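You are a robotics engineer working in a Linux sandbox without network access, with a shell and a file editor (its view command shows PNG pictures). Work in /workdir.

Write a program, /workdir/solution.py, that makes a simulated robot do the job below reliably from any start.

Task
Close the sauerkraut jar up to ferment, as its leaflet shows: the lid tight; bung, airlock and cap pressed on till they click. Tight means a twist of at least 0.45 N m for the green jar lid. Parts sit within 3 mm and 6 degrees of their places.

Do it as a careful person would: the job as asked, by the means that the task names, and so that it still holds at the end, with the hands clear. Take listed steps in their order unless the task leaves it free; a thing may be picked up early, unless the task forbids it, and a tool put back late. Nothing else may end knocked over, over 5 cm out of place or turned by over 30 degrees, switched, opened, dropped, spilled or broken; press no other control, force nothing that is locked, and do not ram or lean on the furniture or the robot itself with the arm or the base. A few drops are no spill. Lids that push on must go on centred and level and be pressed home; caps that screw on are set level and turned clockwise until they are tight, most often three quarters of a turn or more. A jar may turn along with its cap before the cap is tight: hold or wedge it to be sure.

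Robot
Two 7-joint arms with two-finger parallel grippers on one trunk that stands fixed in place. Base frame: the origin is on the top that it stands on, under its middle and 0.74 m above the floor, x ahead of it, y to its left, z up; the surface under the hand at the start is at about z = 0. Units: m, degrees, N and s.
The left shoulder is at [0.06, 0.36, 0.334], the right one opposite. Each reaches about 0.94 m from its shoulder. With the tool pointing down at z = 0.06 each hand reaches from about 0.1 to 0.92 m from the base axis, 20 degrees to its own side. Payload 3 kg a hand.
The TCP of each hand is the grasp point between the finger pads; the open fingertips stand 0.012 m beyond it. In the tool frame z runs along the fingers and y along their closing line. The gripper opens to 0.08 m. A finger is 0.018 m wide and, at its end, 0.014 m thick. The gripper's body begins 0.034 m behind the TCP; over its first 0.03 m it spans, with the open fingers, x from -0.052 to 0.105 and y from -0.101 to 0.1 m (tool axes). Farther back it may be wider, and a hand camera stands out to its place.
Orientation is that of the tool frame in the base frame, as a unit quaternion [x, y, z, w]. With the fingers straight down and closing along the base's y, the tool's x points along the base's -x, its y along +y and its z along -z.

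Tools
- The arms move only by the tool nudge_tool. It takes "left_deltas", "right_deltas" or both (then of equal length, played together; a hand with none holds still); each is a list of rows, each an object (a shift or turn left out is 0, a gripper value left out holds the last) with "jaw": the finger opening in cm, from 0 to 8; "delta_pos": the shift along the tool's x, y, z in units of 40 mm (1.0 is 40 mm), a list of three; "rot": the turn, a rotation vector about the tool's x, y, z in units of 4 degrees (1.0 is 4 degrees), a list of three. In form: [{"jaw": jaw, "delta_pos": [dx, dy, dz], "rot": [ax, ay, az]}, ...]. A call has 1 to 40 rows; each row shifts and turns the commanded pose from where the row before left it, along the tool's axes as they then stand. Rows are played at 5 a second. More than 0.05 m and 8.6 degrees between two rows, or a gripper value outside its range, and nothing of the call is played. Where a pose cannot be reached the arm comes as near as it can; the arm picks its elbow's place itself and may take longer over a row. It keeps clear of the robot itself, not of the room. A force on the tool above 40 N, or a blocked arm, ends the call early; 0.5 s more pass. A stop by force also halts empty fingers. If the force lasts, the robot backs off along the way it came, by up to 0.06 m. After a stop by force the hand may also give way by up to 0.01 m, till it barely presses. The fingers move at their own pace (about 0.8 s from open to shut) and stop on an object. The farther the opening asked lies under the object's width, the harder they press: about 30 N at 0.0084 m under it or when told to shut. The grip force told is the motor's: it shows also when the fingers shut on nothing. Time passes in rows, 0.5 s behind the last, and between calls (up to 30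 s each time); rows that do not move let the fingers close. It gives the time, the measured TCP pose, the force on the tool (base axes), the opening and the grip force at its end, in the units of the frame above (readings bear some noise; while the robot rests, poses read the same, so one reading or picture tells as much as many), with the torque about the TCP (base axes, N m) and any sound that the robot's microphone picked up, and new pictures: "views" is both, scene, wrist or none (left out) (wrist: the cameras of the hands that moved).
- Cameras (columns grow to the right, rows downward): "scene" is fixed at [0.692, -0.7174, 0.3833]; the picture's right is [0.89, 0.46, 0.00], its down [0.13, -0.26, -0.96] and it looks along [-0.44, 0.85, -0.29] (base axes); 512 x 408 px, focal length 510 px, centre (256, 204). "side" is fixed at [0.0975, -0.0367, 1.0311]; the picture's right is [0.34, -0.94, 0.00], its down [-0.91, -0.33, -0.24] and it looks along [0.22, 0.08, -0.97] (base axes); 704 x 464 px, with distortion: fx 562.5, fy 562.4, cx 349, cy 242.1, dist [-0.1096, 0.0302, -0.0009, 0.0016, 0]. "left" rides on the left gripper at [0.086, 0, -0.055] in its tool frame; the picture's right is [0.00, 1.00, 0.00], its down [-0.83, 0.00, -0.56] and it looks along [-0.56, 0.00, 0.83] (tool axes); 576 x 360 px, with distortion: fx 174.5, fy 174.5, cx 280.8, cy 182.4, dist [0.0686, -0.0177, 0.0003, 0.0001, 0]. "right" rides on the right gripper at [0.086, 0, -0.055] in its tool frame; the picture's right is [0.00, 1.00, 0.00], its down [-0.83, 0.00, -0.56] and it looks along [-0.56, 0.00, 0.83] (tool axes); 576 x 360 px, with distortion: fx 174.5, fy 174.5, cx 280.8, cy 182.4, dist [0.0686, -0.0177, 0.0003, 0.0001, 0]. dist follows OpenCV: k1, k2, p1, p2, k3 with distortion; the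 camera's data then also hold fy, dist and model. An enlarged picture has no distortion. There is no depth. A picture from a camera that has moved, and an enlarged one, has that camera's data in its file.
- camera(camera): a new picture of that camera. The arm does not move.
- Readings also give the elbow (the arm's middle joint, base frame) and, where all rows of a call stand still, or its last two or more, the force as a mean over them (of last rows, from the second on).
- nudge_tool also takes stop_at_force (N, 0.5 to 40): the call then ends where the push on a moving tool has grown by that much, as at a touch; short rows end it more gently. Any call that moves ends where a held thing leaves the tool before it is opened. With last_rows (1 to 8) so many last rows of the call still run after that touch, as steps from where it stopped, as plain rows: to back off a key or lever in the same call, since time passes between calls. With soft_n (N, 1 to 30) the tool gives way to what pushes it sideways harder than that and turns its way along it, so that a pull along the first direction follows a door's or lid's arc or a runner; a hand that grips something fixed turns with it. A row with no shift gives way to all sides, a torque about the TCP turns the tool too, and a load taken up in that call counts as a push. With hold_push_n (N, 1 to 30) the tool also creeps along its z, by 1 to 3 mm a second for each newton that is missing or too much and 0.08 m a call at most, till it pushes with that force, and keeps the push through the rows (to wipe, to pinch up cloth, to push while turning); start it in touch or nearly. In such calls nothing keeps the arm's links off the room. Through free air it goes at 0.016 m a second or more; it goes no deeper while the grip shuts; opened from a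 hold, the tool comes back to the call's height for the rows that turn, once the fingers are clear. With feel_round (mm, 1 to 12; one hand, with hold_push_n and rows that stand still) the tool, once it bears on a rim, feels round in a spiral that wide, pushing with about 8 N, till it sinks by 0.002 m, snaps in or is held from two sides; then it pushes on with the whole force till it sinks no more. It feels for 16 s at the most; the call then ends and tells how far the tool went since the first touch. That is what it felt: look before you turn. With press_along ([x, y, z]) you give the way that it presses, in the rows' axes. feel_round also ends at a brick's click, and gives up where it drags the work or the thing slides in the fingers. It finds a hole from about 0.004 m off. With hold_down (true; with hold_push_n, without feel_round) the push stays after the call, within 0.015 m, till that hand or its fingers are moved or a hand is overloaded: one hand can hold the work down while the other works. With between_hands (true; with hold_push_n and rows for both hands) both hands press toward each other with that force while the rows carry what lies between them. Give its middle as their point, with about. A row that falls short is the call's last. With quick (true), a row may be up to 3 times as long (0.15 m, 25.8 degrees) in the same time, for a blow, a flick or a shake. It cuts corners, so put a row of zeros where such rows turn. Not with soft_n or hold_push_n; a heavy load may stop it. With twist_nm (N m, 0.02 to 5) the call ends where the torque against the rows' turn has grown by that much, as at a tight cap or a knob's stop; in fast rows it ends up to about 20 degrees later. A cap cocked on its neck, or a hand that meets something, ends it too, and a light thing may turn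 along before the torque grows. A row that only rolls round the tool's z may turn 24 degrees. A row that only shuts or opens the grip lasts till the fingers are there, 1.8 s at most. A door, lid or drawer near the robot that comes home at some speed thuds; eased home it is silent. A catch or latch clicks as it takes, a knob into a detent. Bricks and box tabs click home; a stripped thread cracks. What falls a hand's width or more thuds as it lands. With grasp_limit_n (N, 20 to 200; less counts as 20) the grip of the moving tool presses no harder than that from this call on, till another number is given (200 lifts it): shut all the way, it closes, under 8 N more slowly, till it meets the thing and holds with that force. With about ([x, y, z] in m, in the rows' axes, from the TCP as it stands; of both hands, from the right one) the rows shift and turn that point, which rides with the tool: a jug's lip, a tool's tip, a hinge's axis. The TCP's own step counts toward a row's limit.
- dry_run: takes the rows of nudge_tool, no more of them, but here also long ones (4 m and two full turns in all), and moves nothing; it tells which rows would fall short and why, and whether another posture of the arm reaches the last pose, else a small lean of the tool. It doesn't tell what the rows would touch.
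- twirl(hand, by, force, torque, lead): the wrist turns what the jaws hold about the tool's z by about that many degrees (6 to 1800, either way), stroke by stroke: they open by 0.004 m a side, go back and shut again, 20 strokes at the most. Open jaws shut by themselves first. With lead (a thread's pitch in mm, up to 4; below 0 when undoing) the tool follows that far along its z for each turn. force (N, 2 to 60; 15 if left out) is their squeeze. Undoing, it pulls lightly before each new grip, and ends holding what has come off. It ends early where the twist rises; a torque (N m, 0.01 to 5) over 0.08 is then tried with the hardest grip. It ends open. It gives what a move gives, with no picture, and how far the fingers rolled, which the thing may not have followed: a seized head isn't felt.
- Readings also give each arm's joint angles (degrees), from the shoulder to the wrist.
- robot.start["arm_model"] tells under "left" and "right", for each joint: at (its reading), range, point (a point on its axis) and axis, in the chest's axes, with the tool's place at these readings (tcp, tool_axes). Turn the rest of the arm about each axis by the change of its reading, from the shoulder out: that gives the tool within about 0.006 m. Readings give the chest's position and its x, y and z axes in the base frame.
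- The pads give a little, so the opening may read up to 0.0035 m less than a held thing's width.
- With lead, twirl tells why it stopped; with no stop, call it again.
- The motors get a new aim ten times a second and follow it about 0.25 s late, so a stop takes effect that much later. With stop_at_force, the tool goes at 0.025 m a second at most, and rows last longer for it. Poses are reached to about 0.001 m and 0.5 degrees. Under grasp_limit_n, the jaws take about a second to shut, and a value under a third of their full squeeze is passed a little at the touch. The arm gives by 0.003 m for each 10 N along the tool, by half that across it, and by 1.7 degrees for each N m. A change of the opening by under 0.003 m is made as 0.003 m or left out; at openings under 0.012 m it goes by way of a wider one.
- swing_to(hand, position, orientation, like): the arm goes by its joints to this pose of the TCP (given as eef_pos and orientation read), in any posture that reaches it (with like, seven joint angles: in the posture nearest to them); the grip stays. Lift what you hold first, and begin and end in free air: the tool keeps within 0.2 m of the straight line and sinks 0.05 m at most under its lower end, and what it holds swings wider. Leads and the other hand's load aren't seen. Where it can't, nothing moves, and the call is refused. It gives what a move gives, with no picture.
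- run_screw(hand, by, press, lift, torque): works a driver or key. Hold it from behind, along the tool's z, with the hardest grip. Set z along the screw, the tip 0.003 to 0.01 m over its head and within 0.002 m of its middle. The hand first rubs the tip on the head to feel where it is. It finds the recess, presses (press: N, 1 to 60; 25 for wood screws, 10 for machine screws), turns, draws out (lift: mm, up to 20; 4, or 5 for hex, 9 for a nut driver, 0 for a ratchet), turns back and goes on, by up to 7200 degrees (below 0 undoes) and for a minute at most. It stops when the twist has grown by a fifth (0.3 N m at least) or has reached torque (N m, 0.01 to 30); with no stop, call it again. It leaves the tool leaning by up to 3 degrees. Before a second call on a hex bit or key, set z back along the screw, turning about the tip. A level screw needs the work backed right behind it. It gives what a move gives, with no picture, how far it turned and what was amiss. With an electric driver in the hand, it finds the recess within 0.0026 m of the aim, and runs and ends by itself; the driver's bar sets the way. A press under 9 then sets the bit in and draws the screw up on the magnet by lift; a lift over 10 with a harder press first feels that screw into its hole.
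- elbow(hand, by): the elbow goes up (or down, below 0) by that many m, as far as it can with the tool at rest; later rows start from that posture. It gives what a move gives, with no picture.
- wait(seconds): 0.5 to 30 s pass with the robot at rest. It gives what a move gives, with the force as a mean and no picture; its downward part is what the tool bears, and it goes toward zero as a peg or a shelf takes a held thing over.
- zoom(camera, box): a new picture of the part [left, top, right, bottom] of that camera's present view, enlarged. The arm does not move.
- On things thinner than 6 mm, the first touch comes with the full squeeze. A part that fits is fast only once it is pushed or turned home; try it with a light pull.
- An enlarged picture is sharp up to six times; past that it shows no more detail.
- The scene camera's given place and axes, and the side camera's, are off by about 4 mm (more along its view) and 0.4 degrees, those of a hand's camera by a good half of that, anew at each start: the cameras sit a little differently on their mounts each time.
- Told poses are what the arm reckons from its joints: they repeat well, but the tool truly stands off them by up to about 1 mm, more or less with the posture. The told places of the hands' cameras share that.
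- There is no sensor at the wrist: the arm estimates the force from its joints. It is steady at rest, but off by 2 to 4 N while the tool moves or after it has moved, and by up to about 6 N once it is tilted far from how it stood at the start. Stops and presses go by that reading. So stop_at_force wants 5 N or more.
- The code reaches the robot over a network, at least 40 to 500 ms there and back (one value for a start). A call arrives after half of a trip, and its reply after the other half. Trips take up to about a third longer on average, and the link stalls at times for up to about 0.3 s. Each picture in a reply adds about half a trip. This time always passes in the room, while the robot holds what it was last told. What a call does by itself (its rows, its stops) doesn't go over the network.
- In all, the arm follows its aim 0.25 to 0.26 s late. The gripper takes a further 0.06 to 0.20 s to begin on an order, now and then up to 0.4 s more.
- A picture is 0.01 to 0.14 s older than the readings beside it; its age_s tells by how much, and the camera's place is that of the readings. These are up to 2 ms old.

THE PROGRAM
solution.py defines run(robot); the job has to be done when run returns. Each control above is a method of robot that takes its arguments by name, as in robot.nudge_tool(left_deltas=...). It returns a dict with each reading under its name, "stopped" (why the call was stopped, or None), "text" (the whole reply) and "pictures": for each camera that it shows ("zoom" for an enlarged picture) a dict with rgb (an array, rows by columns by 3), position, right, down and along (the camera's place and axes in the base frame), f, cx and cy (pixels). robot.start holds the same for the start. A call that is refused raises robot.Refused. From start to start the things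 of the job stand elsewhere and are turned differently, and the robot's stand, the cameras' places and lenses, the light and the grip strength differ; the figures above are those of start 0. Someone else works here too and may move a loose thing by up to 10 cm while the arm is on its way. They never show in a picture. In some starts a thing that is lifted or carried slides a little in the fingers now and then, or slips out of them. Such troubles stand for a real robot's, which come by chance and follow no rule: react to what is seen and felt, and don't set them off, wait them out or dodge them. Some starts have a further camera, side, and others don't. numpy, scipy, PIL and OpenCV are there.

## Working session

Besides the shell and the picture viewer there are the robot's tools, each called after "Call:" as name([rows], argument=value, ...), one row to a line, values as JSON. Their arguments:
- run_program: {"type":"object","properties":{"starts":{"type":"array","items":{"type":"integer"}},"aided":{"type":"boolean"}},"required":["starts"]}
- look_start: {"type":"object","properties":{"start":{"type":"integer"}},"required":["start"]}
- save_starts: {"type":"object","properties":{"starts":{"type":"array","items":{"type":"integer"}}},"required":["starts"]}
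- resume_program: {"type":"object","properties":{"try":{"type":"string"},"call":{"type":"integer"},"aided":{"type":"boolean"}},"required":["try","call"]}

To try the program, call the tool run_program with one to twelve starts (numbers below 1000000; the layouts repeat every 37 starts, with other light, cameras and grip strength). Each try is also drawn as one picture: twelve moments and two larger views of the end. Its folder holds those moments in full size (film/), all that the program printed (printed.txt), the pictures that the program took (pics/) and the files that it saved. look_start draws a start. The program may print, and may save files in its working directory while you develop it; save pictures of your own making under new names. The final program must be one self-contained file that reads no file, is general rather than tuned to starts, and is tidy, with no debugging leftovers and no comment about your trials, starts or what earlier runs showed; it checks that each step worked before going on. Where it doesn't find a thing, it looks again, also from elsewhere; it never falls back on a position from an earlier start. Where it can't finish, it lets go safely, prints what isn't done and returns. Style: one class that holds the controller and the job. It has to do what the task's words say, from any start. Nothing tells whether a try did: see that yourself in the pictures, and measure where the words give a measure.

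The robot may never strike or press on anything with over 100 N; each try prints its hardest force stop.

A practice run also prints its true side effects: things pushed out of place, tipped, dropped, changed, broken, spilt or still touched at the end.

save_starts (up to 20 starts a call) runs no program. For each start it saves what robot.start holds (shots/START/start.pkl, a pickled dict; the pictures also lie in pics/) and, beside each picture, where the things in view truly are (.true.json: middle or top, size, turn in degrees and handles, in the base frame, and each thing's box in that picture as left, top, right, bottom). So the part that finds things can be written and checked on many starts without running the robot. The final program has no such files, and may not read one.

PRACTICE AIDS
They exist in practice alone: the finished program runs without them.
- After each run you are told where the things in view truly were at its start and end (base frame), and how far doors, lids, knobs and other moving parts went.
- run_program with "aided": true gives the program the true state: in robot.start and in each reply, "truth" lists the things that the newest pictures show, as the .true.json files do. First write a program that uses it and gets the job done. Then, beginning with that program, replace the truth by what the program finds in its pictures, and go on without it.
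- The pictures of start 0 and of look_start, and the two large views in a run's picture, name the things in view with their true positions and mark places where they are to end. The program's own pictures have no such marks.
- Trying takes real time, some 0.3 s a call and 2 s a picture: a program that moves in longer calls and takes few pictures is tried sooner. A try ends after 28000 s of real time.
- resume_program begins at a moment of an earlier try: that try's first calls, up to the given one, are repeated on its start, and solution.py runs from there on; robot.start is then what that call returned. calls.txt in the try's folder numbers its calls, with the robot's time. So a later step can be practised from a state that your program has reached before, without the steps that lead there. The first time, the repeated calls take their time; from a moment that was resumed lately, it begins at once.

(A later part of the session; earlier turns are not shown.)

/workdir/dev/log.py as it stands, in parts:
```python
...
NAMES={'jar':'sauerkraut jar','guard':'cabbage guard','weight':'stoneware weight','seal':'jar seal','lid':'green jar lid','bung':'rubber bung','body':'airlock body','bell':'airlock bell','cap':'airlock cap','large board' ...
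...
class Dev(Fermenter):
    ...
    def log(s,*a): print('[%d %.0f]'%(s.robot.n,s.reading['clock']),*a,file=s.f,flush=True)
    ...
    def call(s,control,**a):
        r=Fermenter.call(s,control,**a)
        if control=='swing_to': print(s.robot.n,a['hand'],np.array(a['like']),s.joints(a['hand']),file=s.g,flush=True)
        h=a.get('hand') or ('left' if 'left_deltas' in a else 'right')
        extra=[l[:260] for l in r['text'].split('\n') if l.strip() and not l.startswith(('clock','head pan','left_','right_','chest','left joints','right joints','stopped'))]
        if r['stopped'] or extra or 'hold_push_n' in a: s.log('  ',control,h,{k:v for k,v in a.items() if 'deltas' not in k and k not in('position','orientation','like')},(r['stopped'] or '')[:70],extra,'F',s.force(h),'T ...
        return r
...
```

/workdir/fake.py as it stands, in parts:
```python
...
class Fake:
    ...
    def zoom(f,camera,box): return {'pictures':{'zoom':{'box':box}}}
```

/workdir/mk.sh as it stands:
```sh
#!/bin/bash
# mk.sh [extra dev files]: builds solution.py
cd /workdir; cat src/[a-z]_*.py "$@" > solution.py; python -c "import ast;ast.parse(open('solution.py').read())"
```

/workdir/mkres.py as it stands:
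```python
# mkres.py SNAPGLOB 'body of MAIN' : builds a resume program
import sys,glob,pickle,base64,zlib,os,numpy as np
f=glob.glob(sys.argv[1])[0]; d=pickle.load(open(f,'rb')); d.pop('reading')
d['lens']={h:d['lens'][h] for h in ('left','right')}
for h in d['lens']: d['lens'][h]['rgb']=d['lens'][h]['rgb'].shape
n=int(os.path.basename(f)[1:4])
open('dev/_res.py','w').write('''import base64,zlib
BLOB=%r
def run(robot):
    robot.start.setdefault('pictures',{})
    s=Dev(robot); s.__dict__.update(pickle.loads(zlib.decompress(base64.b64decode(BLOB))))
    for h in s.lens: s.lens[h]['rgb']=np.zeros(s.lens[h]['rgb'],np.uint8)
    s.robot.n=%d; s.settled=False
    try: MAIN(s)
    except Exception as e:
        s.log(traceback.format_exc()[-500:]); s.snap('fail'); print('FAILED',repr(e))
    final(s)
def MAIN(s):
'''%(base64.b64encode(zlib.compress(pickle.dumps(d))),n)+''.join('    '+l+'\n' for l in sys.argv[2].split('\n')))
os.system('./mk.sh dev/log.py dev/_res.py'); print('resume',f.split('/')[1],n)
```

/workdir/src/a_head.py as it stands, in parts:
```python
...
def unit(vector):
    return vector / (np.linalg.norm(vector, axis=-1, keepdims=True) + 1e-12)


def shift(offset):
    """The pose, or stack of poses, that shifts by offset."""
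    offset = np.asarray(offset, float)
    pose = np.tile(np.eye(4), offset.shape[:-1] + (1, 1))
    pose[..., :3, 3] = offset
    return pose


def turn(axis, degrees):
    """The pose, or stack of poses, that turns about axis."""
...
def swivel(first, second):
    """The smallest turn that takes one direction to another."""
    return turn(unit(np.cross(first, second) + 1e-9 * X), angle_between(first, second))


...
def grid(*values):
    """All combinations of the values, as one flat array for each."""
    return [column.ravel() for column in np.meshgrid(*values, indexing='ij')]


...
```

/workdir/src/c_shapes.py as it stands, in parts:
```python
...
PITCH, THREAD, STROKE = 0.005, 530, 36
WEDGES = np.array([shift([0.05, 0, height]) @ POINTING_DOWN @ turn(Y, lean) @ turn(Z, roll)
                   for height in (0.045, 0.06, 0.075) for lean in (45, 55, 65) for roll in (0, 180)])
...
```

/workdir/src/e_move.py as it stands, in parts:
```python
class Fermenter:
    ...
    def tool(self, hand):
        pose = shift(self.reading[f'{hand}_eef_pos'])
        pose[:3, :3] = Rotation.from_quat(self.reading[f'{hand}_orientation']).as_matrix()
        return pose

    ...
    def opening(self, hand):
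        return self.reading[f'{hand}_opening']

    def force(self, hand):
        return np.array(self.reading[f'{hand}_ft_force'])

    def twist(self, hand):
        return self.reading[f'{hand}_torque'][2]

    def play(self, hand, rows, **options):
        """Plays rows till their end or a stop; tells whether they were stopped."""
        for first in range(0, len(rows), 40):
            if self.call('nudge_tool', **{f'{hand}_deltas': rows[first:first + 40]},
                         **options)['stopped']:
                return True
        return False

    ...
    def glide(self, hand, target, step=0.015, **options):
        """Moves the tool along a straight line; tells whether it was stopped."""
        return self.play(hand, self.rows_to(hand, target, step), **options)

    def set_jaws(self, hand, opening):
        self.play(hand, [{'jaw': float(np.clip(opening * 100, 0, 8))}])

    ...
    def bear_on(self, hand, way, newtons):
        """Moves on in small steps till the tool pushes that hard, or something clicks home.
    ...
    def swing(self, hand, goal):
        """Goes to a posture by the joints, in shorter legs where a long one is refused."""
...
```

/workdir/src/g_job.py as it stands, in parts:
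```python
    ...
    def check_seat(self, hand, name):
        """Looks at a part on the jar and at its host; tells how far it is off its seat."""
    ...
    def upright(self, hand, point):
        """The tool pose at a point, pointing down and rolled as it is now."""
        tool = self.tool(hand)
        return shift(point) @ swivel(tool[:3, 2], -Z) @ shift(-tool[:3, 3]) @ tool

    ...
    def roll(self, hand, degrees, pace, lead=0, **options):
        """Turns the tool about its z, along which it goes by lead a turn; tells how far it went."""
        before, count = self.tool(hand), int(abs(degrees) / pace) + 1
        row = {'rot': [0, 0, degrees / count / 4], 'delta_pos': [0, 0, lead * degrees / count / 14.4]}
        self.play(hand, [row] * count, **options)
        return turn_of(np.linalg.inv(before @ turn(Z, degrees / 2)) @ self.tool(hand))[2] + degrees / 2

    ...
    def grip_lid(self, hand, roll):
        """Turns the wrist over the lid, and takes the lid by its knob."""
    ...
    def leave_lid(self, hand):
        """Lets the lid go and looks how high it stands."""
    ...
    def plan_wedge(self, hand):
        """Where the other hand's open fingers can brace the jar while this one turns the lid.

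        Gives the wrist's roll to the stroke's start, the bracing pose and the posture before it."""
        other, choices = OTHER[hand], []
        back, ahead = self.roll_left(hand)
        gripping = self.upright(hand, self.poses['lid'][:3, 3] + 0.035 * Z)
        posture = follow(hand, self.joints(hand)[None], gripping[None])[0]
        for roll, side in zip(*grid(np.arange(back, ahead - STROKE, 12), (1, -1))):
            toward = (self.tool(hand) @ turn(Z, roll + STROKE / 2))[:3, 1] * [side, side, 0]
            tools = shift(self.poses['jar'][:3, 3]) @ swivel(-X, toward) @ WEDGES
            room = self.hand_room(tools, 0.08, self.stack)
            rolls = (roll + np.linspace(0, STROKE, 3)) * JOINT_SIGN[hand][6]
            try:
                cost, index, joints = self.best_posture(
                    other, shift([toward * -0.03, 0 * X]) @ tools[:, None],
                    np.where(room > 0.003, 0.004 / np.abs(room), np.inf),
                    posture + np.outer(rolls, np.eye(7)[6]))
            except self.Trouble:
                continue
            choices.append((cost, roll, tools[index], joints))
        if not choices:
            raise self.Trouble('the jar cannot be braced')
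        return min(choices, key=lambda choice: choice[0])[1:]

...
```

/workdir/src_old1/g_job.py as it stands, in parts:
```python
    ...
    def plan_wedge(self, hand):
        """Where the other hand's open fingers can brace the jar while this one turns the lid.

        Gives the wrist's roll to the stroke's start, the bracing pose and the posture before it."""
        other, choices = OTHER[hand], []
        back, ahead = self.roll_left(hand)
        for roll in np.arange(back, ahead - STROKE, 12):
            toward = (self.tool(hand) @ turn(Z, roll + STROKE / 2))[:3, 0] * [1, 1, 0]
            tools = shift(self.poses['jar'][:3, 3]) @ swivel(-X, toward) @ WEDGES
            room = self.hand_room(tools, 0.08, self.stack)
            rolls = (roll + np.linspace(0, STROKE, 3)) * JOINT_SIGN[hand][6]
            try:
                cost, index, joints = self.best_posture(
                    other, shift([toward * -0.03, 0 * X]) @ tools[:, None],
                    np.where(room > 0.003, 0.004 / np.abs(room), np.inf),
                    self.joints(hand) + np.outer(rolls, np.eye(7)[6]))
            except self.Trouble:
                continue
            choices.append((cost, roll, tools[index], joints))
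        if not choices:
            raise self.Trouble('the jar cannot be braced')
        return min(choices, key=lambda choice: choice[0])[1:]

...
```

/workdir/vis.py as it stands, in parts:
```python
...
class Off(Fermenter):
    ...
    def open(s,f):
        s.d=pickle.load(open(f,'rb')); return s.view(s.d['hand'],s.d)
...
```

```bash
cd /workdir && ./lg 031 220 | grep -v " v[0-9]"
```

```text
/workdir/runs/031_start0
[166 226] !! GUARD [ 3. -2.]
[169 228] * off seat lid [0.1 5.6 0.4]
[169 228] start jar [292.  11.] -55.0 0 lid 0.131 175.0 g [ 3. -2.] F [ 0.4 -0.3  0.4] Tz -0.39 [291.4  11.2 206. ]
[174 237] gripped jar [292.  11.] -55.0 0 lid 0.131 175.0 g [ 3. -2.] F [-1.7  0.6  2.9] Tz -0.01 [292.6  11.6 147.9]
[175 240] roll 85.2 jar [292.  11.] -55.0 0 lid 0.13 90.0 g [ 3. -2.] F [-3.2 -1.5  3.8] Tz -0.07 [292.7  10.8 146.5]
[176 243] roll 85.2 jar [292.  11.] -55.0 0 lid 0.129 5.0 g [ 3. -2.] F [-3.6 -0.6  3.7] Tz 0.0 [292.   10.9 145.3]
[177 246] roll 84.9 jar [292.  11.] -55.0 0 lid 0.128 -80.0 g [ 3. -2.] F [-3.9  2.2  4.7] Tz 0.05 [292.2  11.5 144.1]
[183 251] * off seat lid [0.1 2.6 0.3]
[183 251] left jar [292.  11.] -55.0 0 lid 0.128 -80.0 g [ 3. -2.] F [-0.6 -0.9  1. ] Tz -0.26 [292.2  11.2 202.6]
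[188 260] gripped jar [292.  11.] -55.0 0 lid 0.128 -80.0 g [ 3. -2.] F [-3.7  5.4  7.4] Tz -0.08 [292.8  11.1 144.2]
[189 263] roll 84.9 jar [293.  11.] -57.0 0 lid 0.126 -165.0 g [ 3. -2.] F [-1.9  0.7  5.5] Tz 0.02 [293.4  10.8 142.9]
[190 266] roll 85.6 jar [293.  11.] -57.0 0 lid 0.125 110.0 g [ 3. -2.] F [-1.9  0.5  5.6] Tz -0.21 [293.2  11.  142. ]
[191 269] roll 84.8 jar [293.  11.] -58.0 0 lid 0.124 25.0 g [ 3. -2.] F [-1.9  0.4  5.5] Tz -0.19 [293.2  10.8 140.5]
[197 274] * off seat lid [ 0.1 -0.7  0.2]
[197 274] left jar [293.  11.] -58.0 0 lid 0.124 25.0 g [ 3. -2.] F [-0.4 -0.5  0.8] Tz -0.24 [293.6  10.5 198.1]
[202 282] gripped jar [293.  11.] -58.0 0 lid 0.124 25.0 g [ 3. -2.] F [-1.4  0.7  4.4] Tz -0.06 [293.4  10.4 140.7]
[203 285] roll -85.1 jar [293.  11.] -58.0 0 lid 0.125 110.0 g [ 3. -2.] F [-1.5  0.   4.1] Tz -0.24 [293.6  11.  142. ]
[204 288] roll -85.0 jar [293.  10.] -58.0 0 lid 0.126 -165.0 g [ 3. -2.] F [-4.7  4.4 10.1] Tz -0.24 [292.9  10.8 143.2]
[205 290] roll -84.9 jar [293.  10.] -57.0 0 lid 0.128 -80.0 g [ 3. -2.] F [-5.5 -0.4  7.3] Tz -0.13 [292.7  10.3 144.4]
[211 296] * off seat lid [0.2 3.3 0.4]
[211 296] left jar [293.  10.] -57.0 0 lid 0.128 -80.0 g [ 3. -2.] F [-0.2  0.1  0. ] Tz -0.04 [292.4  10.5 202.6]
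[216 306] gripped jar [293.  10.] -58.0 0 lid 0.128 -80.0 g [ 3. -2.] F [-1.  -0.3  3.2] Tz 0.0 [292.7  10.5 144.3]
[217 309] roll -84.9 jar [295.  11.] -55.0 0 lid 0.129 5.0 g [ 2. -2.] F [ 2.3 -1.5  3.2] Tz -0.11 [293.7  10.8 145.9]
[218 312] roll -85.0 jar [295.  12.] -53.0 0 lid 0.13 90.0 g [ 2. -2.] F [2.9 0.  6.8] Tz -0.27 [294.4  11.3 147. ]
[219 312] !! MOVED jar [0.295, 0.012, 0.059] 0 -> [0.291, 0.012, 0.059] 0
[219 314] roll -85.1 jar [291.  12.] -48.0 0 lid 0.131 175.0 g [ 4. -1.] F [-3.8  2.9  6. ] Tz -0.32 [292.6  12.  147.9]
[225 320] * off seat lid [0.2 6.8 0.6]
[225 320] left jar [291.  12.] -48.0 0 lid 0.131 175.0 g [ 3. -1.] F [-0.9 -1.   0.7] Tz -0.17 [292.7  12.7 206. ]
[230 327] gripped jar [291.  12.] -48.0 0 lid 0.131 175.0 g [ 4. -1.] F [-1.5  0.5  3.2] Tz -0.03 [292.2  12.9 147.3]
[231 330] roll 85.0 jar [291.  12.] -48.0 0 lid 0.13 90.0 g [ 3. -1.] F [ 1.1 -2.5  2.8] Tz -0.03 [292.2  11.6 146.3]
[232 333] roll 84.8 jar [291.  13.] -49.0 0 lid 0.129 5.0 g [ 3. -1.] F [-3.6 -1.8  3.3] Tz 0.02 [290.8  12.  145.1]
[233 336] roll 85.2 jar [293.  14.] -52.0 0 lid 0.127 -80.0 g [ 3. -2.] F [-0.3  4.   4.1] Tz -0.01 [292.1  13.9 143.9]
[239 341] * off seat lid [0.1 3.4 0.3]
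[239 341] left jar [293.  14.] -52.0 0 lid 0.127 -80.0 g [ 3. -2.] F [ 0.4 -1.4 -0.3] Tz -0.29 [292.1  14.5 201.4]
[244 350] gripped jar [293.  14.] -52.0 0 lid 0.127 -80.0 g [ 3. -2.] F [-1.7  1.   4.7] Tz -0.19 [292.5  13.4 145. ]
[245 353] roll 84.7 jar [293.  13.] -52.0 0 lid 0.126 -165.0 g [ 3. -1.] F [-1.2  3.1  5.6] Tz 0.03 [292.7  13.5 143.8]
[246 356] roll 85.1 jar [292.  12.] -55.0 0 lid 0.125 110.0 g [ 3. -2.] F [ 1.3 -3.6  3.2] Tz -0.16 [292.4  12.8 142.8]
[247 359] roll 85.2 jar [292.  12.] -56.0 0 lid 0.124 25.0 g [ 3. -1.] F [-3.7 -3.1  3.6] Tz -0.08 [292.2  12.5 141.5]
[253 364] * off seat lid [ 0.2 -0.   0.1]
[253 364] left jar [292.  12.] -56.0 0 lid 0.124 25.0 g [ 2. -1.] F [-0.8  0.2  0.6] Tz -0.24 [292.4  12.4 199.3]
[254 364] FINAL guard [ 2 -1 97] t0 weight [ 3 -1 98] t0 seal [ -1   0 117] t0 lid [  0   0 124] t0 bung [  84 -154   22] t0 body [  92 -294   24] t101 bell [ 27 -92  10] t89 cap [   0 -284   14] t21
```

```bash
cd /workdir && cat > /tmp/m.txt <<'E'
hand,other='left','right'
def rep(t):
    T=s.robot.truth; j=np.array(T[NAMES['jar']]['centre'][:2])*1000
    s.log(t,'jar',j,T[NAMES['jar']]['yaw'],T[NAMES['jar']]['tilt'],'lid',T[NAMES['lid']]['centre'][2],T[NAMES['lid']]['yaw'],'g',np.array(T[NAMES['guard']]['centre'][:2])*1000-j,'F',s.force(hand),'Tz',s.twist(hand),s.tool(hand)[:3,3]*1000,s.opening(hand))
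s.check_seat(hand,'lid'); rep('start')
s.grip_lid(hand, -60); rep('gripped')
for f in (10,20,30):
    s.bear_on(hand, -Z, f); rep('pushed')
for i in range(12):
    w=s.roll(hand,3.8,0.95,PITCH); rep('roll %.1f'%w)
s.leave_lid(hand); rep('left')
E
python mkres.py 'runs/027_start0/s189_x.pkl' "$(cat /tmp/m.txt)"
```

```text
resume 027_start0 189
```

Call:
resume_program(try="027_start0", call=189, aided=true)

```text
start 0: the program ran to its end; ended at 312 s after 35 calls; force stops 1, the hardest at 45 N; side effects: none; picture: runs/032_start0/film.png
truly, at the start (base frame, m): sauerkraut jar middle [0.292, 0.011, 0.059], turned -55.0 degrees; cabbage guard middle [0.318, 0.4, 0.023], turned 99.0 degrees; stoneware weight middle [0.263, 0.258, 0.024], turned 61.0 degrees; jar seal middle [0.472, 0.357, 0.012], turned -106.0 degrees; airlock bell middle [0.319, -0.08, 0.01], turned 173.0 degrees; green jar lid middle [0.401, 0.204, 0.028], turned -136.0 degrees; rubber bung middle [0.376, -0.142, 0.022], turned 60.0 degrees; airlock body middle [0.384, -0.282, 0.024], turned -30.0 degrees; airlock cap middle [0.292, -0.272, 0.014], turned -176.0 degrees; fermenting jar leaflet middle [0.617, -0.019, 0.133], turned -97.0 degrees; airlock board middle [0.355, -0.19, 0.017], turned -90.0 degrees
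truly, at the end (base frame, m): sauerkraut jar middle [0.294, 0.01, 0.059], turned -80.0 degrees; cabbage guard middle [0.296, 0.007, 0.097], turned 130.0 degrees; stoneware weight middle [0.296, 0.007, 0.098], turned 40.0 degrees; airlock bell middle [0.319, -0.08, 0.01], turned 173.0 degrees; green jar lid middle [0.294, 0.01, 0.123], turned -36.0 degrees; rubber bung middle [0.376, -0.142, 0.022], turned 60.0 degrees; airlock body middle [0.384, -0.282, 0.024], turned -30.0 degrees; airlock cap middle [0.292, -0.272, 0.014], turned -176.0 degrees; airlock board middle [0.355, -0.19, 0.017], turned -90.0 degrees; jar parts board middle [0.346, 0.247, 0.005], turned -95.0 degrees; fermenting jar leaflet middle [0.617, -0.019, 0.133], turned -97.0 degrees
```

```bash
cd /workdir && ./lg 032 220 | grep -v " v[0-9]"
```

```text
/workdir/runs/032_start0
[190 269] !! GUARD [ 3. -2.]
[193 271] * off seat lid [ 0.  -0.8  0.3]
[193 271] start jar [293.  10.] -63.0 0 lid 0.124 6.0 g [ 3. -2.] F [0.  0.1 1.1] Tz -0.2 [293.4  11.8 198.3] 0.08
[198 278] gripped jar [293.  10.] -63.0 0 lid 0.124 6.0 g [ 3. -2.] F [-1.1  1.7  4.5] Tz 0.15 [293.4  10.5 140.7] 0.0461
[200 281] pushed jar [293.  10.] -63.0 0 lid 0.124 6.0 g [ 3. -2.] F [-2.9  4.7 12. ] Tz 0.16 [293.5  10.4 140.7] 0.0461
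[203 284] pushed jar [293.  10.] -63.0 0 lid 0.124 6.0 g [ 3. -2.] F [-2.2  2.1 19.8] Tz 0.19 [293.5  10.4 140.7] 0.0461
[205 287] pushed jar [293.  10.] -63.0 0 lid 0.124 6.0 g [ 3. -2.] F [-3.8  4.  30.4] Tz 0.08 [293.6  10.3 140.6] 0.0461
[206 289] roll 3.4 jar [293.  10.] -63.0 0 lid 0.124 3.0 g [ 3. -2.] F [-4.2  3.3 29.4] Tz -0.11 [293.5  10.4 139.9] 0.0461
[207 290] roll 3.7 jar [293.  10.] -63.0 0 lid 0.124 -1.0 g [ 3. -2.] F [-1.6  5.1 30.9] Tz 0.17 [293.5  10.3 139.5] 0.0461
[208 292] roll 4.2 jar [293.  10.] -63.0 0 lid 0.124 -5.0 g [ 3. -2.] F [-3.2  0.9 25.9] Tz 0.1 [293.6  10.3 139.5] 0.0461
[209 294] roll 3.4 jar [293.  10.] -63.0 0 lid 0.124 -8.0 g [ 3. -2.] F [-0.5  1.4 24.7] Tz -0.01 [293.5  10.3 139.4] 0.0461
[210 295] roll 3.9 jar [293.  10.] -63.0 0 lid 0.124 -12.0 g [ 3. -2.] F [-3.4  3.  27.5] Tz 0.16 [293.8  10.2 139.2] 0.0461
[211 297] roll 3.6 jar [293.  10.] -63.0 0 lid 0.124 -16.0 g [ 3. -2.] F [-2.2  0.1 25.7] Tz -0.15 [293.8  10.2 139.2] 0.0461
[212 298] roll 3.1 jar [293.  10.] -63.0 0 lid 0.123 -19.0 g [ 3. -2.] F [-2.9  0.9 27. ] Tz 0.68 [293.8  10.2 139.2] 0.0461
[213 300]     left {} stopped in row 5  hand): the force on the tool passed its limit a ['stops so far: 1, the hardest at 45 N'] F [-1.1 -1.9  0.7] T [-0.34, -0.3, -0.16] at [293.8  10.  139.2]
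[213 300] roll 2.2 jar [293.  10.] -65.0 0 lid 0.124 -21.0 g [ 3. -2.] F [-1.1 -1.9  0.7] Tz -0.16 [293.8  10.  139.2] 0.0461
[214 302]     left {}  ['stops so far: 1, the hardest at 45 N'] F [-2.7  2.4  2.5] T [-0.07, -0.05, 0.01] at [293.7  10.4 139.2]
[214 302] roll 3.6 jar [293.  10.] -69.0 0 lid 0.123 -25.0 g [ 3. -2.] F [-2.7  2.4  2.5] Tz 0.01 [293.7  10.4 139.2] 0.0461
[215 303]     left {}  ['stops so far: 1, the hardest at 45 N'] F [-3.   3.1  1.7] T [-0.16, -0.32, 0.06] at [293.9  10.2 139.2]
[215 303] roll 3.8 jar [293.  10.] -73.0 0 lid 0.124 -28.0 g [ 3. -2.] F [-3.   3.1  1.7] Tz 0.06 [293.9  10.2 139.2] 0.0461
[216 305]     left {}  ['stops so far: 1, the hardest at 45 N'] F [-0.1 -0.4  0. ] T [0.18, -0.08, -0.1] at [292.9   9.7 139.3]
[216 305] roll 3.7 jar [293.  10.] -76.0 0 lid 0.123 -32.0 g [ 2. -3.] F [-0.1 -0.4  0. ] Tz -0.1 [292.9   9.7 139.3] 0.0461
[217 307]     left {}  ['stops so far: 1, the hardest at 45 N'] F [ 0.3 -1.8 -0.2] T [-0.07, -0.47, -0.22] at [294.    9.8 139.2]
[217 307] roll 3.9 jar [294.  10.] -80.0 0 lid 0.123 -36.0 g [ 2. -3.] F [ 0.3 -1.8 -0.2] Tz -0.22 [294.    9.8 139.2] 0.0461
[218 308]     left {}  ['stops so far: 1, the hardest at 45 N'] F [-1.  -0.8 -0.2] T [-0.16, 0.05, -0.14] at [293.9   9.7 139.2]
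[219 309]     left {}  ['stops so far: 1, the hardest at 45 N'] F [ 0.7 -0.2  0.1] T [0.01, -0.01, -0.27] at [293.9   9.7 189.7]
[220 310]     left {}  ['stops so far: 1, the hardest at 45 N'] F [0.1 0.  0.1] T [-0.03, -0.12, -0.4] at [294.2  10.3 197.1]
[221 311]    wait right {'seconds': 0.5}  ['stops so far: 1, the hardest at 45 N'] F [-0.7 -0.7 -1.4] T [0.19, -0.07, 0.04] at [ 246.1 -758.9  365. ]
[223 311] * off seat lid [ 0.1 -1.4  0.2]
[223 311] left jar [294.  10.] -80.0 0 lid 0.123 -36.0 g [ 2. -3.] F [0.1 0.1 0.1] Tz -0.4 [294.2  10.2 197. ] 0.08
[224 311] FINAL guard [ 2 -3 97] t0 weight [ 2 -3 98] t0 lid [  0   0 123] t0 bung [  82 -152   22] t0 body [  90 -292   24] t101 bell [ 25 -90  10] t89 cap [  -2 -282   14] t21
```

```bash
cd /workdir && sed -i "s/('clock','head pan',/('clock','stops so far','head pan',/" dev/log.py && cat > /tmp/m.txt <<'E'
hand,other='left','right'
def st():
    T=s.robot.truth; j=np.array(T[NAMES['jar']]['centre'][:2])*1000; g=np.array(T[NAMES['guard']]['centre'][:2])*1000-j
    return '%d/%d T%.2f F%d g%d,%d'%(T[NAMES['jar']]['yaw'],(T[NAMES['lid']]['yaw']-T[NAMES['jar']]['yaw'])%360,s.twist(hand),s.force(hand)[2],*np.round(g))
s.check_seat(hand,'lid')
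for push,n in ((33,34),(15,24),(22,24),(33,24)):
    s.grip_lid(hand, -30)
    s.bear_on(hand, -Z, push); L=[st()]
    for i in range(n):
        s.play(hand,[{'rot':[0,0,0.25]}]); L.append(st())
        if s.reading['stopped']: break
    s.log(push,' | '.join(L))
    s.leave_lid(hand)
E
python mkres.py 'runs/027_start0/s189_x.pkl' "$(cat /tmp/m.txt)"
```

```text
resume 027_start0 189
```

Call:
resume_program(try="027_start0", call=189, aided=true)

```text
start 0: the program ran to its end; ended at 428 s after 167 calls; force stops 1, the hardest at 44 N; side effects: none; picture: runs/033_start0/film.png
truly, at the start (base frame, m): sauerkraut jar middle [0.292, 0.011, 0.059], turned -55.0 degrees; cabbage guard middle [0.318, 0.4, 0.023], turned 99.0 degrees; stoneware weight middle [0.263, 0.258, 0.024], turned 61.0 degrees; jar seal middle [0.472, 0.357, 0.012], turned -106.0 degrees; airlock bell middle [0.319, -0.08, 0.01], turned 173.0 degrees; green jar lid middle [0.401, 0.204, 0.028], turned -136.0 degrees; rubber bung middle [0.376, -0.142, 0.022], turned 60.0 degrees; airlock body middle [0.384, -0.282, 0.024], turned -30.0 degrees; airlock cap middle [0.292, -0.272, 0.014], turned -176.0 degrees; fermenting jar leaflet middle [0.617, -0.019, 0.133], turned -97.0 degrees; airlock board middle [0.355, -0.19, 0.017], turned -90.0 degrees
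truly, at the end (base frame, m): sauerkraut jar middle [0.293, 0.007, 0.059], turned -142.0 degrees; cabbage guard middle [0.291, 0.004, 0.097], turned 68.0 degrees; stoneware weight middle [0.291, 0.003, 0.098], turned -22.0 degrees; airlock bell middle [0.319, -0.08, 0.01], turned 173.0 degrees; green jar lid middle [0.293, 0.007, 0.123], turned -98.0 degrees; rubber bung middle [0.376, -0.142, 0.022], turned 60.0 degrees; airlock body middle [0.384, -0.282, 0.024], turned -30.0 degrees; airlock cap middle [0.292, -0.272, 0.014], turned -176.0 degrees; airlock board middle [0.355, -0.19, 0.017], turned -90.0 degrees; jar parts board middle [0.346, 0.247, 0.005], turned -95.0 degrees; fermenting jar leaflet middle [0.617, -0.019, 0.133], turned -97.0 degrees
```

```bash
cd /workdir && ./lg 033 1200 | grep -v " v[0-9]"
```

```text
/workdir/runs/033_start0
[190 269] !! GUARD [ 3. -2.]
[193 271] * off seat lid [ 0.  -0.8  0.3]
[236 312] 33 -63/69 T-0.22 F32 g3,-2 | -63/69 T-0.16 F31 g3,-2 | -63/67 T-0.02 F32 g3,-2 | -63/67 T-0.07 F31 g3,-2 | -63/66 T-0.16 F31 g3,-2 | -63/65 T0.02 F28 g3,-2 | -63/64 T-0.01 F26 g3,-2 | -63/63 T0.02 F28 g3,-2 | -63/62 T0.14 F27 g3,-2 | -63/61 T0.07 F28 g3,-2 | -63/60 T0.18 F28 g3,-2 | -63/59 T-0.07 F27 g3,-2 | -63/58 T0.03 F27 g3,-2 | -63/57 T0.15 F27 g3,-2 | -63/56 T0.06 F27 g3,-2 | -63/55 T0.03 F27 g3,-2 | -63/54 T-0.05 F27 g3,-2 | -63/53 T0.06 F27 g3,-2 | -63/52 T0.02 F28 g3,-2 | -63/51 T-0.06 F28 g3,-2 | -63/50 T-0.04 F28 g3,-2 | -63/49 T-0.02 F28 g3,-2 | -63/48 T0.16 F28 g3,-2 | -63/47 T0.20 F28 g3,-2 | -63/46 T0.31 F27 g3,-2 | -63/46 T0.55 F27 g3,-2 | -63/45 T0.18 F27 g3,-2 | -64/45 T0.59 F28 g3,-2 | -64/45 T0.70 F27 g3,-2 | -65/44 T0.60 F27 g2,-2 | -66/45 T0.54 F26 g2,-2 | -67/44 T0.66 F25 g3,-2 | -68/45 T0.60 F26 g3,-2 | -69/44 T0.47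 F25 g2,-2 | -70/44 T0.73 F26 g2,-2
[242 318] * off seat lid [ 0.1 -0.9  0.5]
[265 340] !! GUARD [ 1. -3.]
[273 348] 15 -70/44 T0.08 F17 g3,-3 | -71/44 T0.12 F12 g2,-3 | -72/44 T0.46 F13 g2,-2 | -73/45 T0.36 F11 g2,-3 | -74/45 T0.24 F12 g2,-3 | -75/44 T0.32 F11 g2,-2 | -76/44 T0.45 F12 g2,-2 | -76/44 T0.25 F13 g2,-3 | -78/45 T0.48 F12 g2,-3 | -78/44 T0.21 F12 g2,-2 | -80/45 T0.14 F12 g2,-3 | -80/44 T0.22 F13 g2,-3 | -82/44 T0.23 F10 g2,-3 | -83/45 T0.31 F12 g2,-3 | -83/44 T0.27 F11 g2,-3 | -85/45 T0.27 F11 g2,-3 | -86/44 T0.06 F7 g1,-3 | -87/45 T0.04 F10 g1,-3 | -88/44 T0.30 F8 g1,-3 | -89/45 T0.36 F7 g1,-3 | -89/44 T0.38 F10 g1,-3 | -90/44 T0.11 F10 g1,-3 | -91/44 T0.22 F9 g1,-3 | -92/44 T0.49 F11 g1,-3 | -93/44 T0.43 F11 g1,-3
[279 354] * off seat lid [ 0.1 -0.9  0.3]
[311 385] 22 -93/44 T0.09 F21 g1,-3 | -94/44 T0.37 F21 g1,-3 | -94/44 T0.54 F21 g1,-4 | -95/44 T0.53 F18 g1,-3 | -96/44 T0.68 F18 g1,-3 | -97/44 T0.52 F15 g1,-3 | -98/44 T0.61 F14 g1,-3 | -99/44 T0.08 F15 g1,-3 | -100/44 T0.29 F14 g0,-3 | -101/44 T0.06 F13 g0,-3 | -102/44 T0.33 F14 g1,-3 | -103/44 T0.27 F19 g1,-3 | -104/44 T0.28 F13 g1,-3 | -105/44 T0.18 F15 g1,-3 | -106/44 T0.29 F17 g1,-3 | -107/44 T0.31 F17 g1,-3 | -108/44 T0.45 F15 g0,-3 | -109/44 T0.46 F16 g0,-3 | -110/44 T0.12 F12 g0,-3 | -111/44 T0.05 F13 g0,-3 | -112/44 T0.26 F22 g0,-3 | -113/44 T0.14 F19 g0,-3 | -114/44 T0.43 F16 g0,-4 | -115/44 T0.31 F13 g0,-3 | -116/44 T0.40 F11 g0,-3
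[317 391] * off seat lid [ 0.1 -1.3  0.3]
[324 399] !! GUARD [-1. -3.]
[325 402]     left {} stopped in row 3  hand): the force on the tool passed its limit a F [-0.5 -0.6  0.7] T [-0.15, -0.16, -0.22] at [294.1   6.2 139.1]
[349 423] 33 -117/43 T-0.22 F0 g-1,-4 | -119/44 T-0.05 F0 g-1,-3 | -119/44 T0.03 F0 g-1,-3 | -120/44 T0.07 F0 g-1,-3 | -121/43 T0.13 F0 g0,-3 | -123/44 T-0.12 F0 g0,-3 | -123/43 T-0.07 F2 g0,-4 | -124/44 T0.09 F0 g-1,-4 | -126/44 T0.07 F0 g0,-4 | -127/44 T-0.01 F1 g-1,-4 | -128/44 T0.07 F2 g-1,-4 | -129/44 T0.14 F0 g-1,-4 | -130/44 T-0.08 F0 g-1,-3 | -131/44 T-0.04 F0 g-1,-3 | -132/44 T-0.23 F5 g-2,-4 | -133/44 T-0.21 F0 g-1,-4 | -134/44 T-0.18 F9 g-1,-3 | -135/44 T-0.11 F2 g-2,-3 | -136/44 T-0.09 F0 g-1,-3 | -137/44 T0.03 F0 g-1,-3 | -138/44 T-0.09 F0 g-2,-3 | -139/44 T-0.22 F0 g-1,-3 | -140/44 T-0.22 F2 g-2,-3 | -141/44 T-0.14 F2 g-1,-3 | -142/44 T-0.25 F0 g-2,-3
[355 427] * off seat lid [ 0.2 -1.2  0.3]
[356 427] FINAL guard [-2 -3 97] t0 weight [-2 -4 98] t0 lid [  0   0 123] t0 bung [  83 -149   22] t0 body [  91 -289   24] t101 bell [ 26 -87  10] t89 cap [  -1 -279   14] t21
```

```bash
cd /workdir && python - <<'E'
s=open('src/g_job.py').read()
old=s[s.index("        for roll, side in zip(*grid(np.arange(back, ahead - STROKE, 12), (1, -1))):"):s.index("            tools = shift(self.poses['jar'][:3, 3]) @ swivel(-X, toward) @ WEDGES")]
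new="""        for roll in np.arange(back, ahead - STROKE, 12):
            toward = (self.tool(hand) @ turn(Z, roll + STROKE / 2))[:3, 0] * [1, 1, 0]
"""
s=s.replace(old,new)
open('src/g_job.py','w').write(s)
E
cat > /tmp/m.txt <<'E'
hand,other='left','right'
def st():
    T=s.robot.truth; j=np.array(T[NAMES['jar']]['centre'][:2])*1000; g=np.array(T[NAMES['guard']]['centre'][:2])*1000-j
    return '%d,%d %d/%d T%.2f F%d W%d g%d,%d'%(*j,T[NAMES['jar']]['yaw'],(T[NAMES['lid']]['yaw']-T[NAMES['jar']]['yaw'])%360,s.twist(hand),s.force(hand)[2],-s.force(other)@toward,*np.round(g))
s.check_seat(hand,'lid')
roll, brace, joints = s.plan_wedge(hand)
toward = unit(brace[:3, 2] * [1, 1, 0])
s.roll(hand, roll, 20)
knob = s.poses['lid'][:3, 3] + 0.0345 * Z
s.glide(hand, s.upright(hand, knob + 0.02 * Z)); s.set_jaws(hand,0.056)
s.glide(hand, s.upright(hand, knob), 0.004, stop_at_force=7)
s.set_jaws(hand, 0)
s.swing(other, joints)
s.bear_on(hand, -Z, 22); L=[st()]
s.glide(other, shift(toward * 0.015) @ brace, 0.002, stop_at_force=6); L.append(st())
s.bear_on(other, toward, 11); L.append(st())
s.roll(hand,16,2); L.append(st())
for i in range(22):
    s.play(hand,[{'rot':[0,0,0.25]}]); L.append(st())
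    if s.reading['stopped']: break
s.log(' | '.join(L),s.tool(hand)[:3,3]*1000)
s.glide(other, shift(toward * -0.03) @ s.tool(other), 0.003)
s.leave_lid(hand)
E
python mkres.py 'runs/027_start0/s189_x.pkl' "$(cat /tmp/m.txt)"
```

```text
resume 027_start0 189
```

Call:
resume_program(try="027_start0", call=189, aided=true)

```text
start 0: the program ran to its end; ended at 333 s after 52 calls; force stops 0; side effects: none; picture: runs/034_start0/film.png
truly, at the start (base frame, m): sauerkraut jar middle [0.292, 0.011, 0.059], turned -55.0 degrees; cabbage guard middle [0.318, 0.4, 0.023], turned 99.0 degrees; stoneware weight middle [0.263, 0.258, 0.024], turned 61.0 degrees; jar seal middle [0.472, 0.357, 0.012], turned -106.0 degrees; airlock bell middle [0.319, -0.08, 0.01], turned 173.0 degrees; green jar lid middle [0.401, 0.204, 0.028], turned -136.0 degrees; rubber bung middle [0.376, -0.142, 0.022], turned 60.0 degrees; airlock body middle [0.384, -0.282, 0.024], turned -30.0 degrees; airlock cap middle [0.292, -0.272, 0.014], turned -176.0 degrees; fermenting jar leaflet middle [0.617, -0.019, 0.133], turned -97.0 degrees; airlock board middle [0.355, -0.19, 0.017], turned -90.0 degrees
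truly, at the end (base frame, m): sauerkraut jar middle [0.293, 0.01, 0.059], turned -80.0 degrees; cabbage guard middle [0.295, 0.008, 0.097], turned 131.0 degrees; stoneware weight middle [0.295, 0.008, 0.098], turned 41.0 degrees; jar seal middle [0.293, 0.01, 0.117], turned -136.0 degrees; airlock bell middle [0.319, -0.08, 0.01], turned 173.0 degrees; green jar lid middle [0.293, 0.01, 0.124], turned -33.0 degrees; rubber bung middle [0.376, -0.142, 0.022], turned 60.0 degrees; airlock body middle [0.384, -0.282, 0.024], turned -30.0 degrees; airlock cap middle [0.292, -0.272, 0.014], turned -176.0 degrees; airlock board middle [0.355, -0.19, 0.017], turned -90.0 degrees; fermenting jar leaflet middle [0.617, -0.019, 0.133], turned -97.0 degrees; jar parts board middle [0.346, 0.247, 0.005], turned -95.0 degrees
```

```bash
cd /workdir && ./lg 034 1200 | grep -v " v[0-9]"
```

```text
/workdir/runs/034_start0
[190 269] !! GUARD [ 3. -2.]
[193 271] * off seat lid [ 0.  -0.8  0.3]
[206 297]     right {'stop_at_force': 6} stopped in row 19  F F [-0.2 -2.7  0.6] T [0.28, -0.2, 0.1] at [336.  -13.5  76.1]
[233 324] 293,10 -63/68 T0.00 F21 W0 g3,-2 | 293,10 -63/68 T0.03 F0 W1 g3,-2 | 292,11 -63/68 T-0.02 F1 W10 g3,-2 | 292,11 -69/59 T0.20 F1 W8 g3,-2 | 292,11 -69/57 T0.02 F2 W8 g2,-2 | 292,11 -69/56 T-0.06 F1 W8 g2,-2 | 292,11 -69/56 T0.36 F2 W8 g2,-2 | 292,11 -70/56 T0.28 F2 W9 g3,-2 | 292,11 -71/56 T0.46 F1 W8 g2,-2 | 292,12 -72/56 T0.30 F3 W9 g2,-3 | 292,11 -72/55 T0.41 F1 W9 g2,-2 | 292,11 -73/54 T-0.04 F1 W9 g2,-2 | 292,11 -73/54 T0.28 F4 W9 g2,-2 | 292,12 -74/54 T0.35 F3 W9 g2,-3 | 292,11 -74/53 T-0.16 F1 W8 g2,-2 | 292,11 -74/51 T-0.05 F2 W8 g2,-2 | 292,12 -74/51 T0.36 F3 W9 g2,-3 | 292,11 -75/51 T0.17 F3 W9 g2,-2 | 292,12 -75/49 T-0.08 F3 W8 g2,-3 | 292,11 -75/48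 T0.07 F2 W8 g2,-2 | 292,11 -75/47 T0.16 F2 W8 g2,-2 | 292,12 -76/48 T0.17 F3 W8 g2,-3 | 292,12 -76/47 T0.23 F2 W8 g2,-3 | 292,12 -77/47 T0.50 F3 W8 g2,-3 | 292,12 -77/46 T0.71 F2 W8 g2,-3 | 292,12 -78/46 T0.42 F2 W8 g2,-3 [292.5  11.1 139.8]
[240 332] * off seat lid [ 0.1 -0.9  0.4]
[241 332] FINAL guard [ 2 -2 97] t0 weight [ 2 -2 98] t0 lid [  0   0 124] t0 bung [  83 -152   22] t0 body [  91 -292   24] t101 bell [ 26 -90  10] t89 cap [  -1 -282   14] t21
```

```bash
cd /workdir && python - <<'E'
s=open('/tmp/m.txt').read()
s=s.replace("s.bear_on(hand, -Z, 22); L=[st()]","L=[st()]").replace("s.bear_on(other, toward, 11); L.append(st())","s.bear_on(hand, -Z, 25); L.append(st())\ns.bear_on(other, toward, 11); L.append(st())")
open('/tmp/m.txt','w').write(s)
E
python mkres.py 'runs/027_start0/s189_x.pkl' "$(cat /tmp/m.txt)"
```

```text
resume 027_start0 189
```

Call:
resume_program(try="027_start0", call=189, aided=true)

```text
start 0: the program ran to its end; ended at 336 s after 54 calls; force stops 0; side effects: none; picture: runs/035_start0/film.png
truly, at the start (base frame, m): sauerkraut jar middle [0.292, 0.011, 0.059], turned -55.0 degrees; cabbage guard middle [0.318, 0.4, 0.023], turned 99.0 degrees; stoneware weight middle [0.263, 0.258, 0.024], turned 61.0 degrees; jar seal middle [0.472, 0.357, 0.012], turned -106.0 degrees; airlock bell middle [0.319, -0.08, 0.01], turned 173.0 degrees; green jar lid middle [0.401, 0.204, 0.028], turned -136.0 degrees; rubber bung middle [0.376, -0.142, 0.022], turned 60.0 degrees; airlock body middle [0.384, -0.282, 0.024], turned -30.0 degrees; airlock cap middle [0.292, -0.272, 0.014], turned -176.0 degrees; fermenting jar leaflet middle [0.617, -0.019, 0.133], turned -97.0 degrees; airlock board middle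 [0.355, -0.19, 0.017], turned -90.0 degrees
truly, at the end (base frame, m): sauerkraut jar middle [0.292, 0.011, 0.059], turned -82.0 degrees; cabbage guard middle [0.294, 0.008, 0.097], turned 128.0 degrees; stoneware weight middle [0.294, 0.008, 0.098], turned 38.0 degrees; jar seal middle [0.292, 0.011, 0.117], turned -139.0 degrees; airlock bell middle [0.319, -0.08, 0.01], turned 173.0 degrees; green jar lid middle [0.292, 0.011, 0.124], turned -32.0 degrees; rubber bung middle [0.376, -0.142, 0.022], turned 60.0 degrees; airlock body middle [0.384, -0.282, 0.024], turned -30.0 degrees; airlock cap middle [0.292, -0.272, 0.014], turned -176.0 degrees; airlock board middle [0.355, -0.19, 0.017], turned -90.0 degrees; fermenting jar leaflet middle [0.617, -0.019, 0.133], turned -97.0 degrees; jar parts board middle [0.346, 0.247, 0.005], turned -95.0 degrees
```

```bash
cd /workdir && ./lg 035 1200 | grep -v " v[0-9]"
```

```text
/workdir/runs/035_start0
[190 269] !! GUARD [ 3. -2.]
[193 271] * off seat lid [ 0.  -0.8  0.3]
[202 292]     right {'stop_at_force': 6} stopped in row 20  F F [ 0.4 -1.1  2.6] T [0.08, -0.42, 0.28] at [335.3 -13.4  76. ]
[235 326] 293,10 -63/69 T0.08 F0 W0 g3,-2 | 292,11 -63/68 T0.03 F1 W0 g3,-2 | 292,11 -63/68 T0.19 F25 W0 g3,-2 | 292,11 -63/68 T0.14 F24 W12 g3,-2 | 292,11 -64/53 T0.02 F23 W12 g3,-2 | 292,11 -64/53 T0.52 F22 W11 g3,-2 | 292,11 -64/52 T0.61 F21 W11 g3,-2 | 292,11 -64/51 T0.60 F23 W11 g3,-2 | 292,11 -64/50 T0.44 F23 W11 g3,-2 | 292,11 -64/50 T0.57 F23 W11 g3,-2 | 292,11 -65/50 T0.78 F23 W10 g2,-2 | 292,11 -66/50 T0.67 F24 W11 g2,-2 | 292,12 -67/50 T0.85 F24 W10 g2,-3 | 292,12 -68/50 T0.83 F25 W10 g3,-3 | 292,11 -69/50 T0.79 F21 W11 g3,-2 | 292,11 -70/50 T1.02 F23 W11 g2,-2 | 292,12 -71/50 T0.72 F27 W12 g2,-3 | 292,12 -71/50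 T1.02 F25 W12 g2,-3 | 292,11 -73/50 T1.05 F26 W11 g2,-2 | 292,11 -73/50 T1.20 F25 W11 g2,-2 | 292,12 -75/50 T1.13 F22 W11 g2,-3 | 292,12 -76/51 T1.06 F26 W11 g2,-3 | 292,12 -76/50 T1.17 F26 W11 g2,-3 | 292,12 -77/50 T1.31 F25 W11 g2,-3 | 292,12 -79/51 T1.04 F25 W11 g2,-3 | 292,12 -80/50 T0.63 F23 W12 g2,-3 | 292,11 -82/51 T0.11 F25 W12 g2,-2 [292.4  10.9 139.3]
[242 334] * off seat lid [ 0.1 -1.2  0.3]
[243 334] FINAL guard [ 2 -3 97] t0 weight [ 2 -3 98] t0 lid [  0   0 124] t0 bung [  84 -153   22] t0 body [  92 -293   24] t101 bell [ 27 -91  10] t89 cap [   0 -283   14] t21
```

```bash
cd /workdir && python - <<'E'
s=open('/tmp/m.txt').read()
s=s.replace("s.check_seat(hand,'lid')","global WEDGES; WEDGES=WEDGES[:6]\ns.check_seat(hand,'lid')").replace("T%.2f F%d W%d","T%.2f F%s W%d").replace("s.force(hand)[2],","np.int32(np.round(s.force(hand))),").replace("range(22)","range(18)")
s=s.replace("s.log(' | '","s.robot.zoom(camera='scene',box=[100,100,400,340]); s.log(brace[:3,2],s.reading[other+'_torque'],' | '")
open('/tmp/m.txt','w').write(s)
E
python mkres.py 'runs/027_start0/s189_x.pkl' "$(cat /tmp/m.txt)"
```

```text
resume 027_start0 189
```

Call:
resume_program(try="027_start0", call=189, aided=true)

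```text
start 0: the program ran to its end; ended at 326 s after 48 calls; force stops 0; side effects: none; picture: runs/036_start0/film.png
truly, at the start (base frame, m): sauerkraut jar middle [0.292, 0.011, 0.059], turned -55.0 degrees; cabbage guard middle [0.318, 0.4, 0.023], turned 99.0 degrees; stoneware weight middle [0.263, 0.258, 0.024], turned 61.0 degrees; jar seal middle [0.472, 0.357, 0.012], turned -106.0 degrees; airlock bell middle [0.319, -0.08, 0.01], turned 173.0 degrees; green jar lid middle [0.401, 0.204, 0.028], turned -136.0 degrees; rubber bung middle [0.376, -0.142, 0.022], turned 60.0 degrees; airlock body middle [0.384, -0.282, 0.024], turned -30.0 degrees; airlock cap middle [0.292, -0.272, 0.014], turned -176.0 degrees; fermenting jar leaflet middle [0.617, -0.019, 0.133], turned -97.0 degrees; airlock board middle [0.355, -0.19, 0.017], turned -90.0 degrees
truly, at the end (base frame, m): sauerkraut jar middle [0.294, 0.009, 0.059], turned -75.0 degrees; cabbage guard middle [0.297, 0.007, 0.097], turned 135.0 degrees; stoneware weight middle [0.297, 0.007, 0.098], turned 45.0 degrees; airlock bell middle [0.319, -0.08, 0.01], turned 173.0 degrees; green jar lid middle [0.294, 0.009, 0.124], turned -25.0 degrees; rubber bung middle [0.361, -0.156, 0.021], turned 135.0 degrees; airlock body middle [0.384, -0.282, 0.024], turned -30.0 degrees; airlock cap middle [0.292, -0.272, 0.014], turned -176.0 degrees; airlock board middle [0.355, -0.19, 0.017], turned -90.0 degrees; fermenting jar leaflet middle [0.617, -0.019, 0.133], turned -97.0 degrees; jar parts board middle [0.346, 0.247, 0.005], turned -95.0 degrees
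```

```bash
cd /workdir && ./lg 036 1400 | grep -v " v[0-9]"; ls runs/036_start0/pics | grep png
```

```text
/workdir/runs/036_start0
[190 269] !! GUARD [ 3. -2.]
[193 271] * off seat lid [ 0.1 -0.9  0.3]
[201 289]     right {'stop_at_force': 6} stopped in row 18  F F [ 0.  -0.2  2.2] T [-0.09, -0.37, 0.47] at [322.7 -28.6  45.6]
[229 316] [-0.5  0.7 -0.4] [-0.03, -0.37, 0.21] 293,10 -63/69 T0.10 F[ 0 -2  0] W0 g3,-2 | 293,11 -63/69 T0.00 F[ 0 -1  1] W0 g3,-3 | 293,10 -63/69 T0.02 F[-5  3 24] W0 g3,-2 | 293,10 -63/69 T-0.01 F[-5  3 24] W10 g3,-2 | 293,11 -64/54 T-0.12 F[-4  6 26] W10 g3,-2 | 293,11 -64/54 T0.29 F[-4  6 26] W10 g3,-2 | 293,11 -64/53 T0.51 F[-5  5 27] W10 g3,-2 | 293,11 -64/53 T0.56 F[-5  5 27] W10 g3,-2 | 293,11 -64/51 T0.56 F[-5  5 27] W10 g3,-2 | 293,11 -64/51 T0.45 F[-5  5 27] W10 g3,-2 | 293,11 -64/50 T0.60 F[-6  6 27] W10 g3,-2 | 294,11 -65/50 T0.90 F[-5  6 26] W9 g2,-2 | 294,11 -66/50 T0.82 F[-5  6 28] W9 g2,-2 | 294,11 -66/50 T0.98 F[-2  7 26] W9 g2,-2 | 294,11 -68/51 T0.64 F[-3  6 27] W10 g2,-2 | 294,11 -68/50 T0.91 F[-2  7 27] W9 g2,-2 | 294,11 -69/50 T0.94 F[-3  6 27] W9 g2,-2 | 294,11 -70/50 T0.48 F[-4  5 26] W11 g2,-2 | 294,11 -71/50 T1.03 F[-4  6 29] W10 g2,-2 | 294,11 -72/51 T1.05 F[-3  7 29] W9 g3,-2 | 294,11 -72/50 T1.09 F[-4  7 29] W10 g3,-2 | 295,11 -73/50 T0.53 F[-8  8 34] W12 g2,-2 | 295,11 -74/50 T0.98 F[-3  4 27] W11 g2,-3 [294.6  10.7 139.1]
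[230 316] !! MOVED bung [0.375, -0.141, 0.022] 0 -> [0.372, -0.145, 0.023] 22
[231 319] !! MOVED bung [0.372, -0.145, 0.023] 22 -> [0.361, -0.156, 0.021] 90
[236 325] * off seat lid [ 0.1 -1.2  0.2]
[237 325] FINAL guard [ 3 -2 97] t0 weight [ 3 -2 98] t0 lid [  0   0 124] t0 bung [  67 -165   21] t90 body [  90 -291   24] t101 bell [ 25 -89  10] t89 cap [  -2 -281   14] t21
224_zoom.png
227_zoom.png
228_zoom.png
267_zoom.png
273_zoom.png
274_zoom.png
275_scene.png
```

View /workdir/runs/036_start0/pics/267_zoom.png

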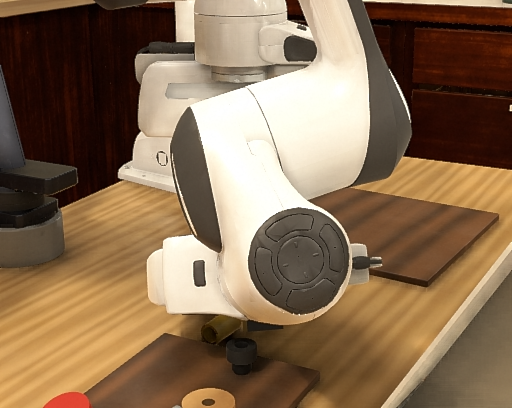

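```bash
cd /workdir && cat > /tmp/m.txt <<'E'
hand,other='left','right'
def st():
    T=s.robot.truth; j=np.array(T[NAMES['jar']]['centre'][:2])*1000; g=np.array(T[NAMES['guard']]['centre'][:2])*1000-j
    return '%d/%d T%.2f F%s'%(T[NAMES['jar']]['yaw'],(T[NAMES['lid']]['yaw']-T[NAMES['jar']]['yaw'])%360,s.twist(hand),np.int32(np.round(s.force(hand))))
s.check_seat(hand,'lid')
for roll,first,n in ((-235.7,16,16),(0,-20,0),(120,12,16),(0,-20,0),(60,12,16)):
    if n:
        s.roll(hand, roll, 20)
        knob = s.poses['lid'][:3, 3] + 0.0345 * Z
        s.glide(hand, s.upright(hand, knob + 0.02 * Z)); s.set_jaws(hand,0.056)
        s.glide(hand, s.upright(hand, knob), 0.004, stop_at_force=7)
        s.set_jaws(hand, 0)
        s.bear_on(hand, -Z, 26)
    L=[st()]
    s.roll(hand,first,2); L.append(st())
    for i in range(n):
        s.play(hand,[{'rot':[0,0,0.25]}]); L.append(st())
        if s.reading['stopped']: break
    s.log(' | '.join(L),s.tool(hand)[:3,3]*1000)
    if not n: s.leave_lid(hand)
E
python mkres.py 'runs/027_start0/s189_x.pkl' "$(cat /tmp/m.txt)"
```

```text
resume 027_start0 189
```

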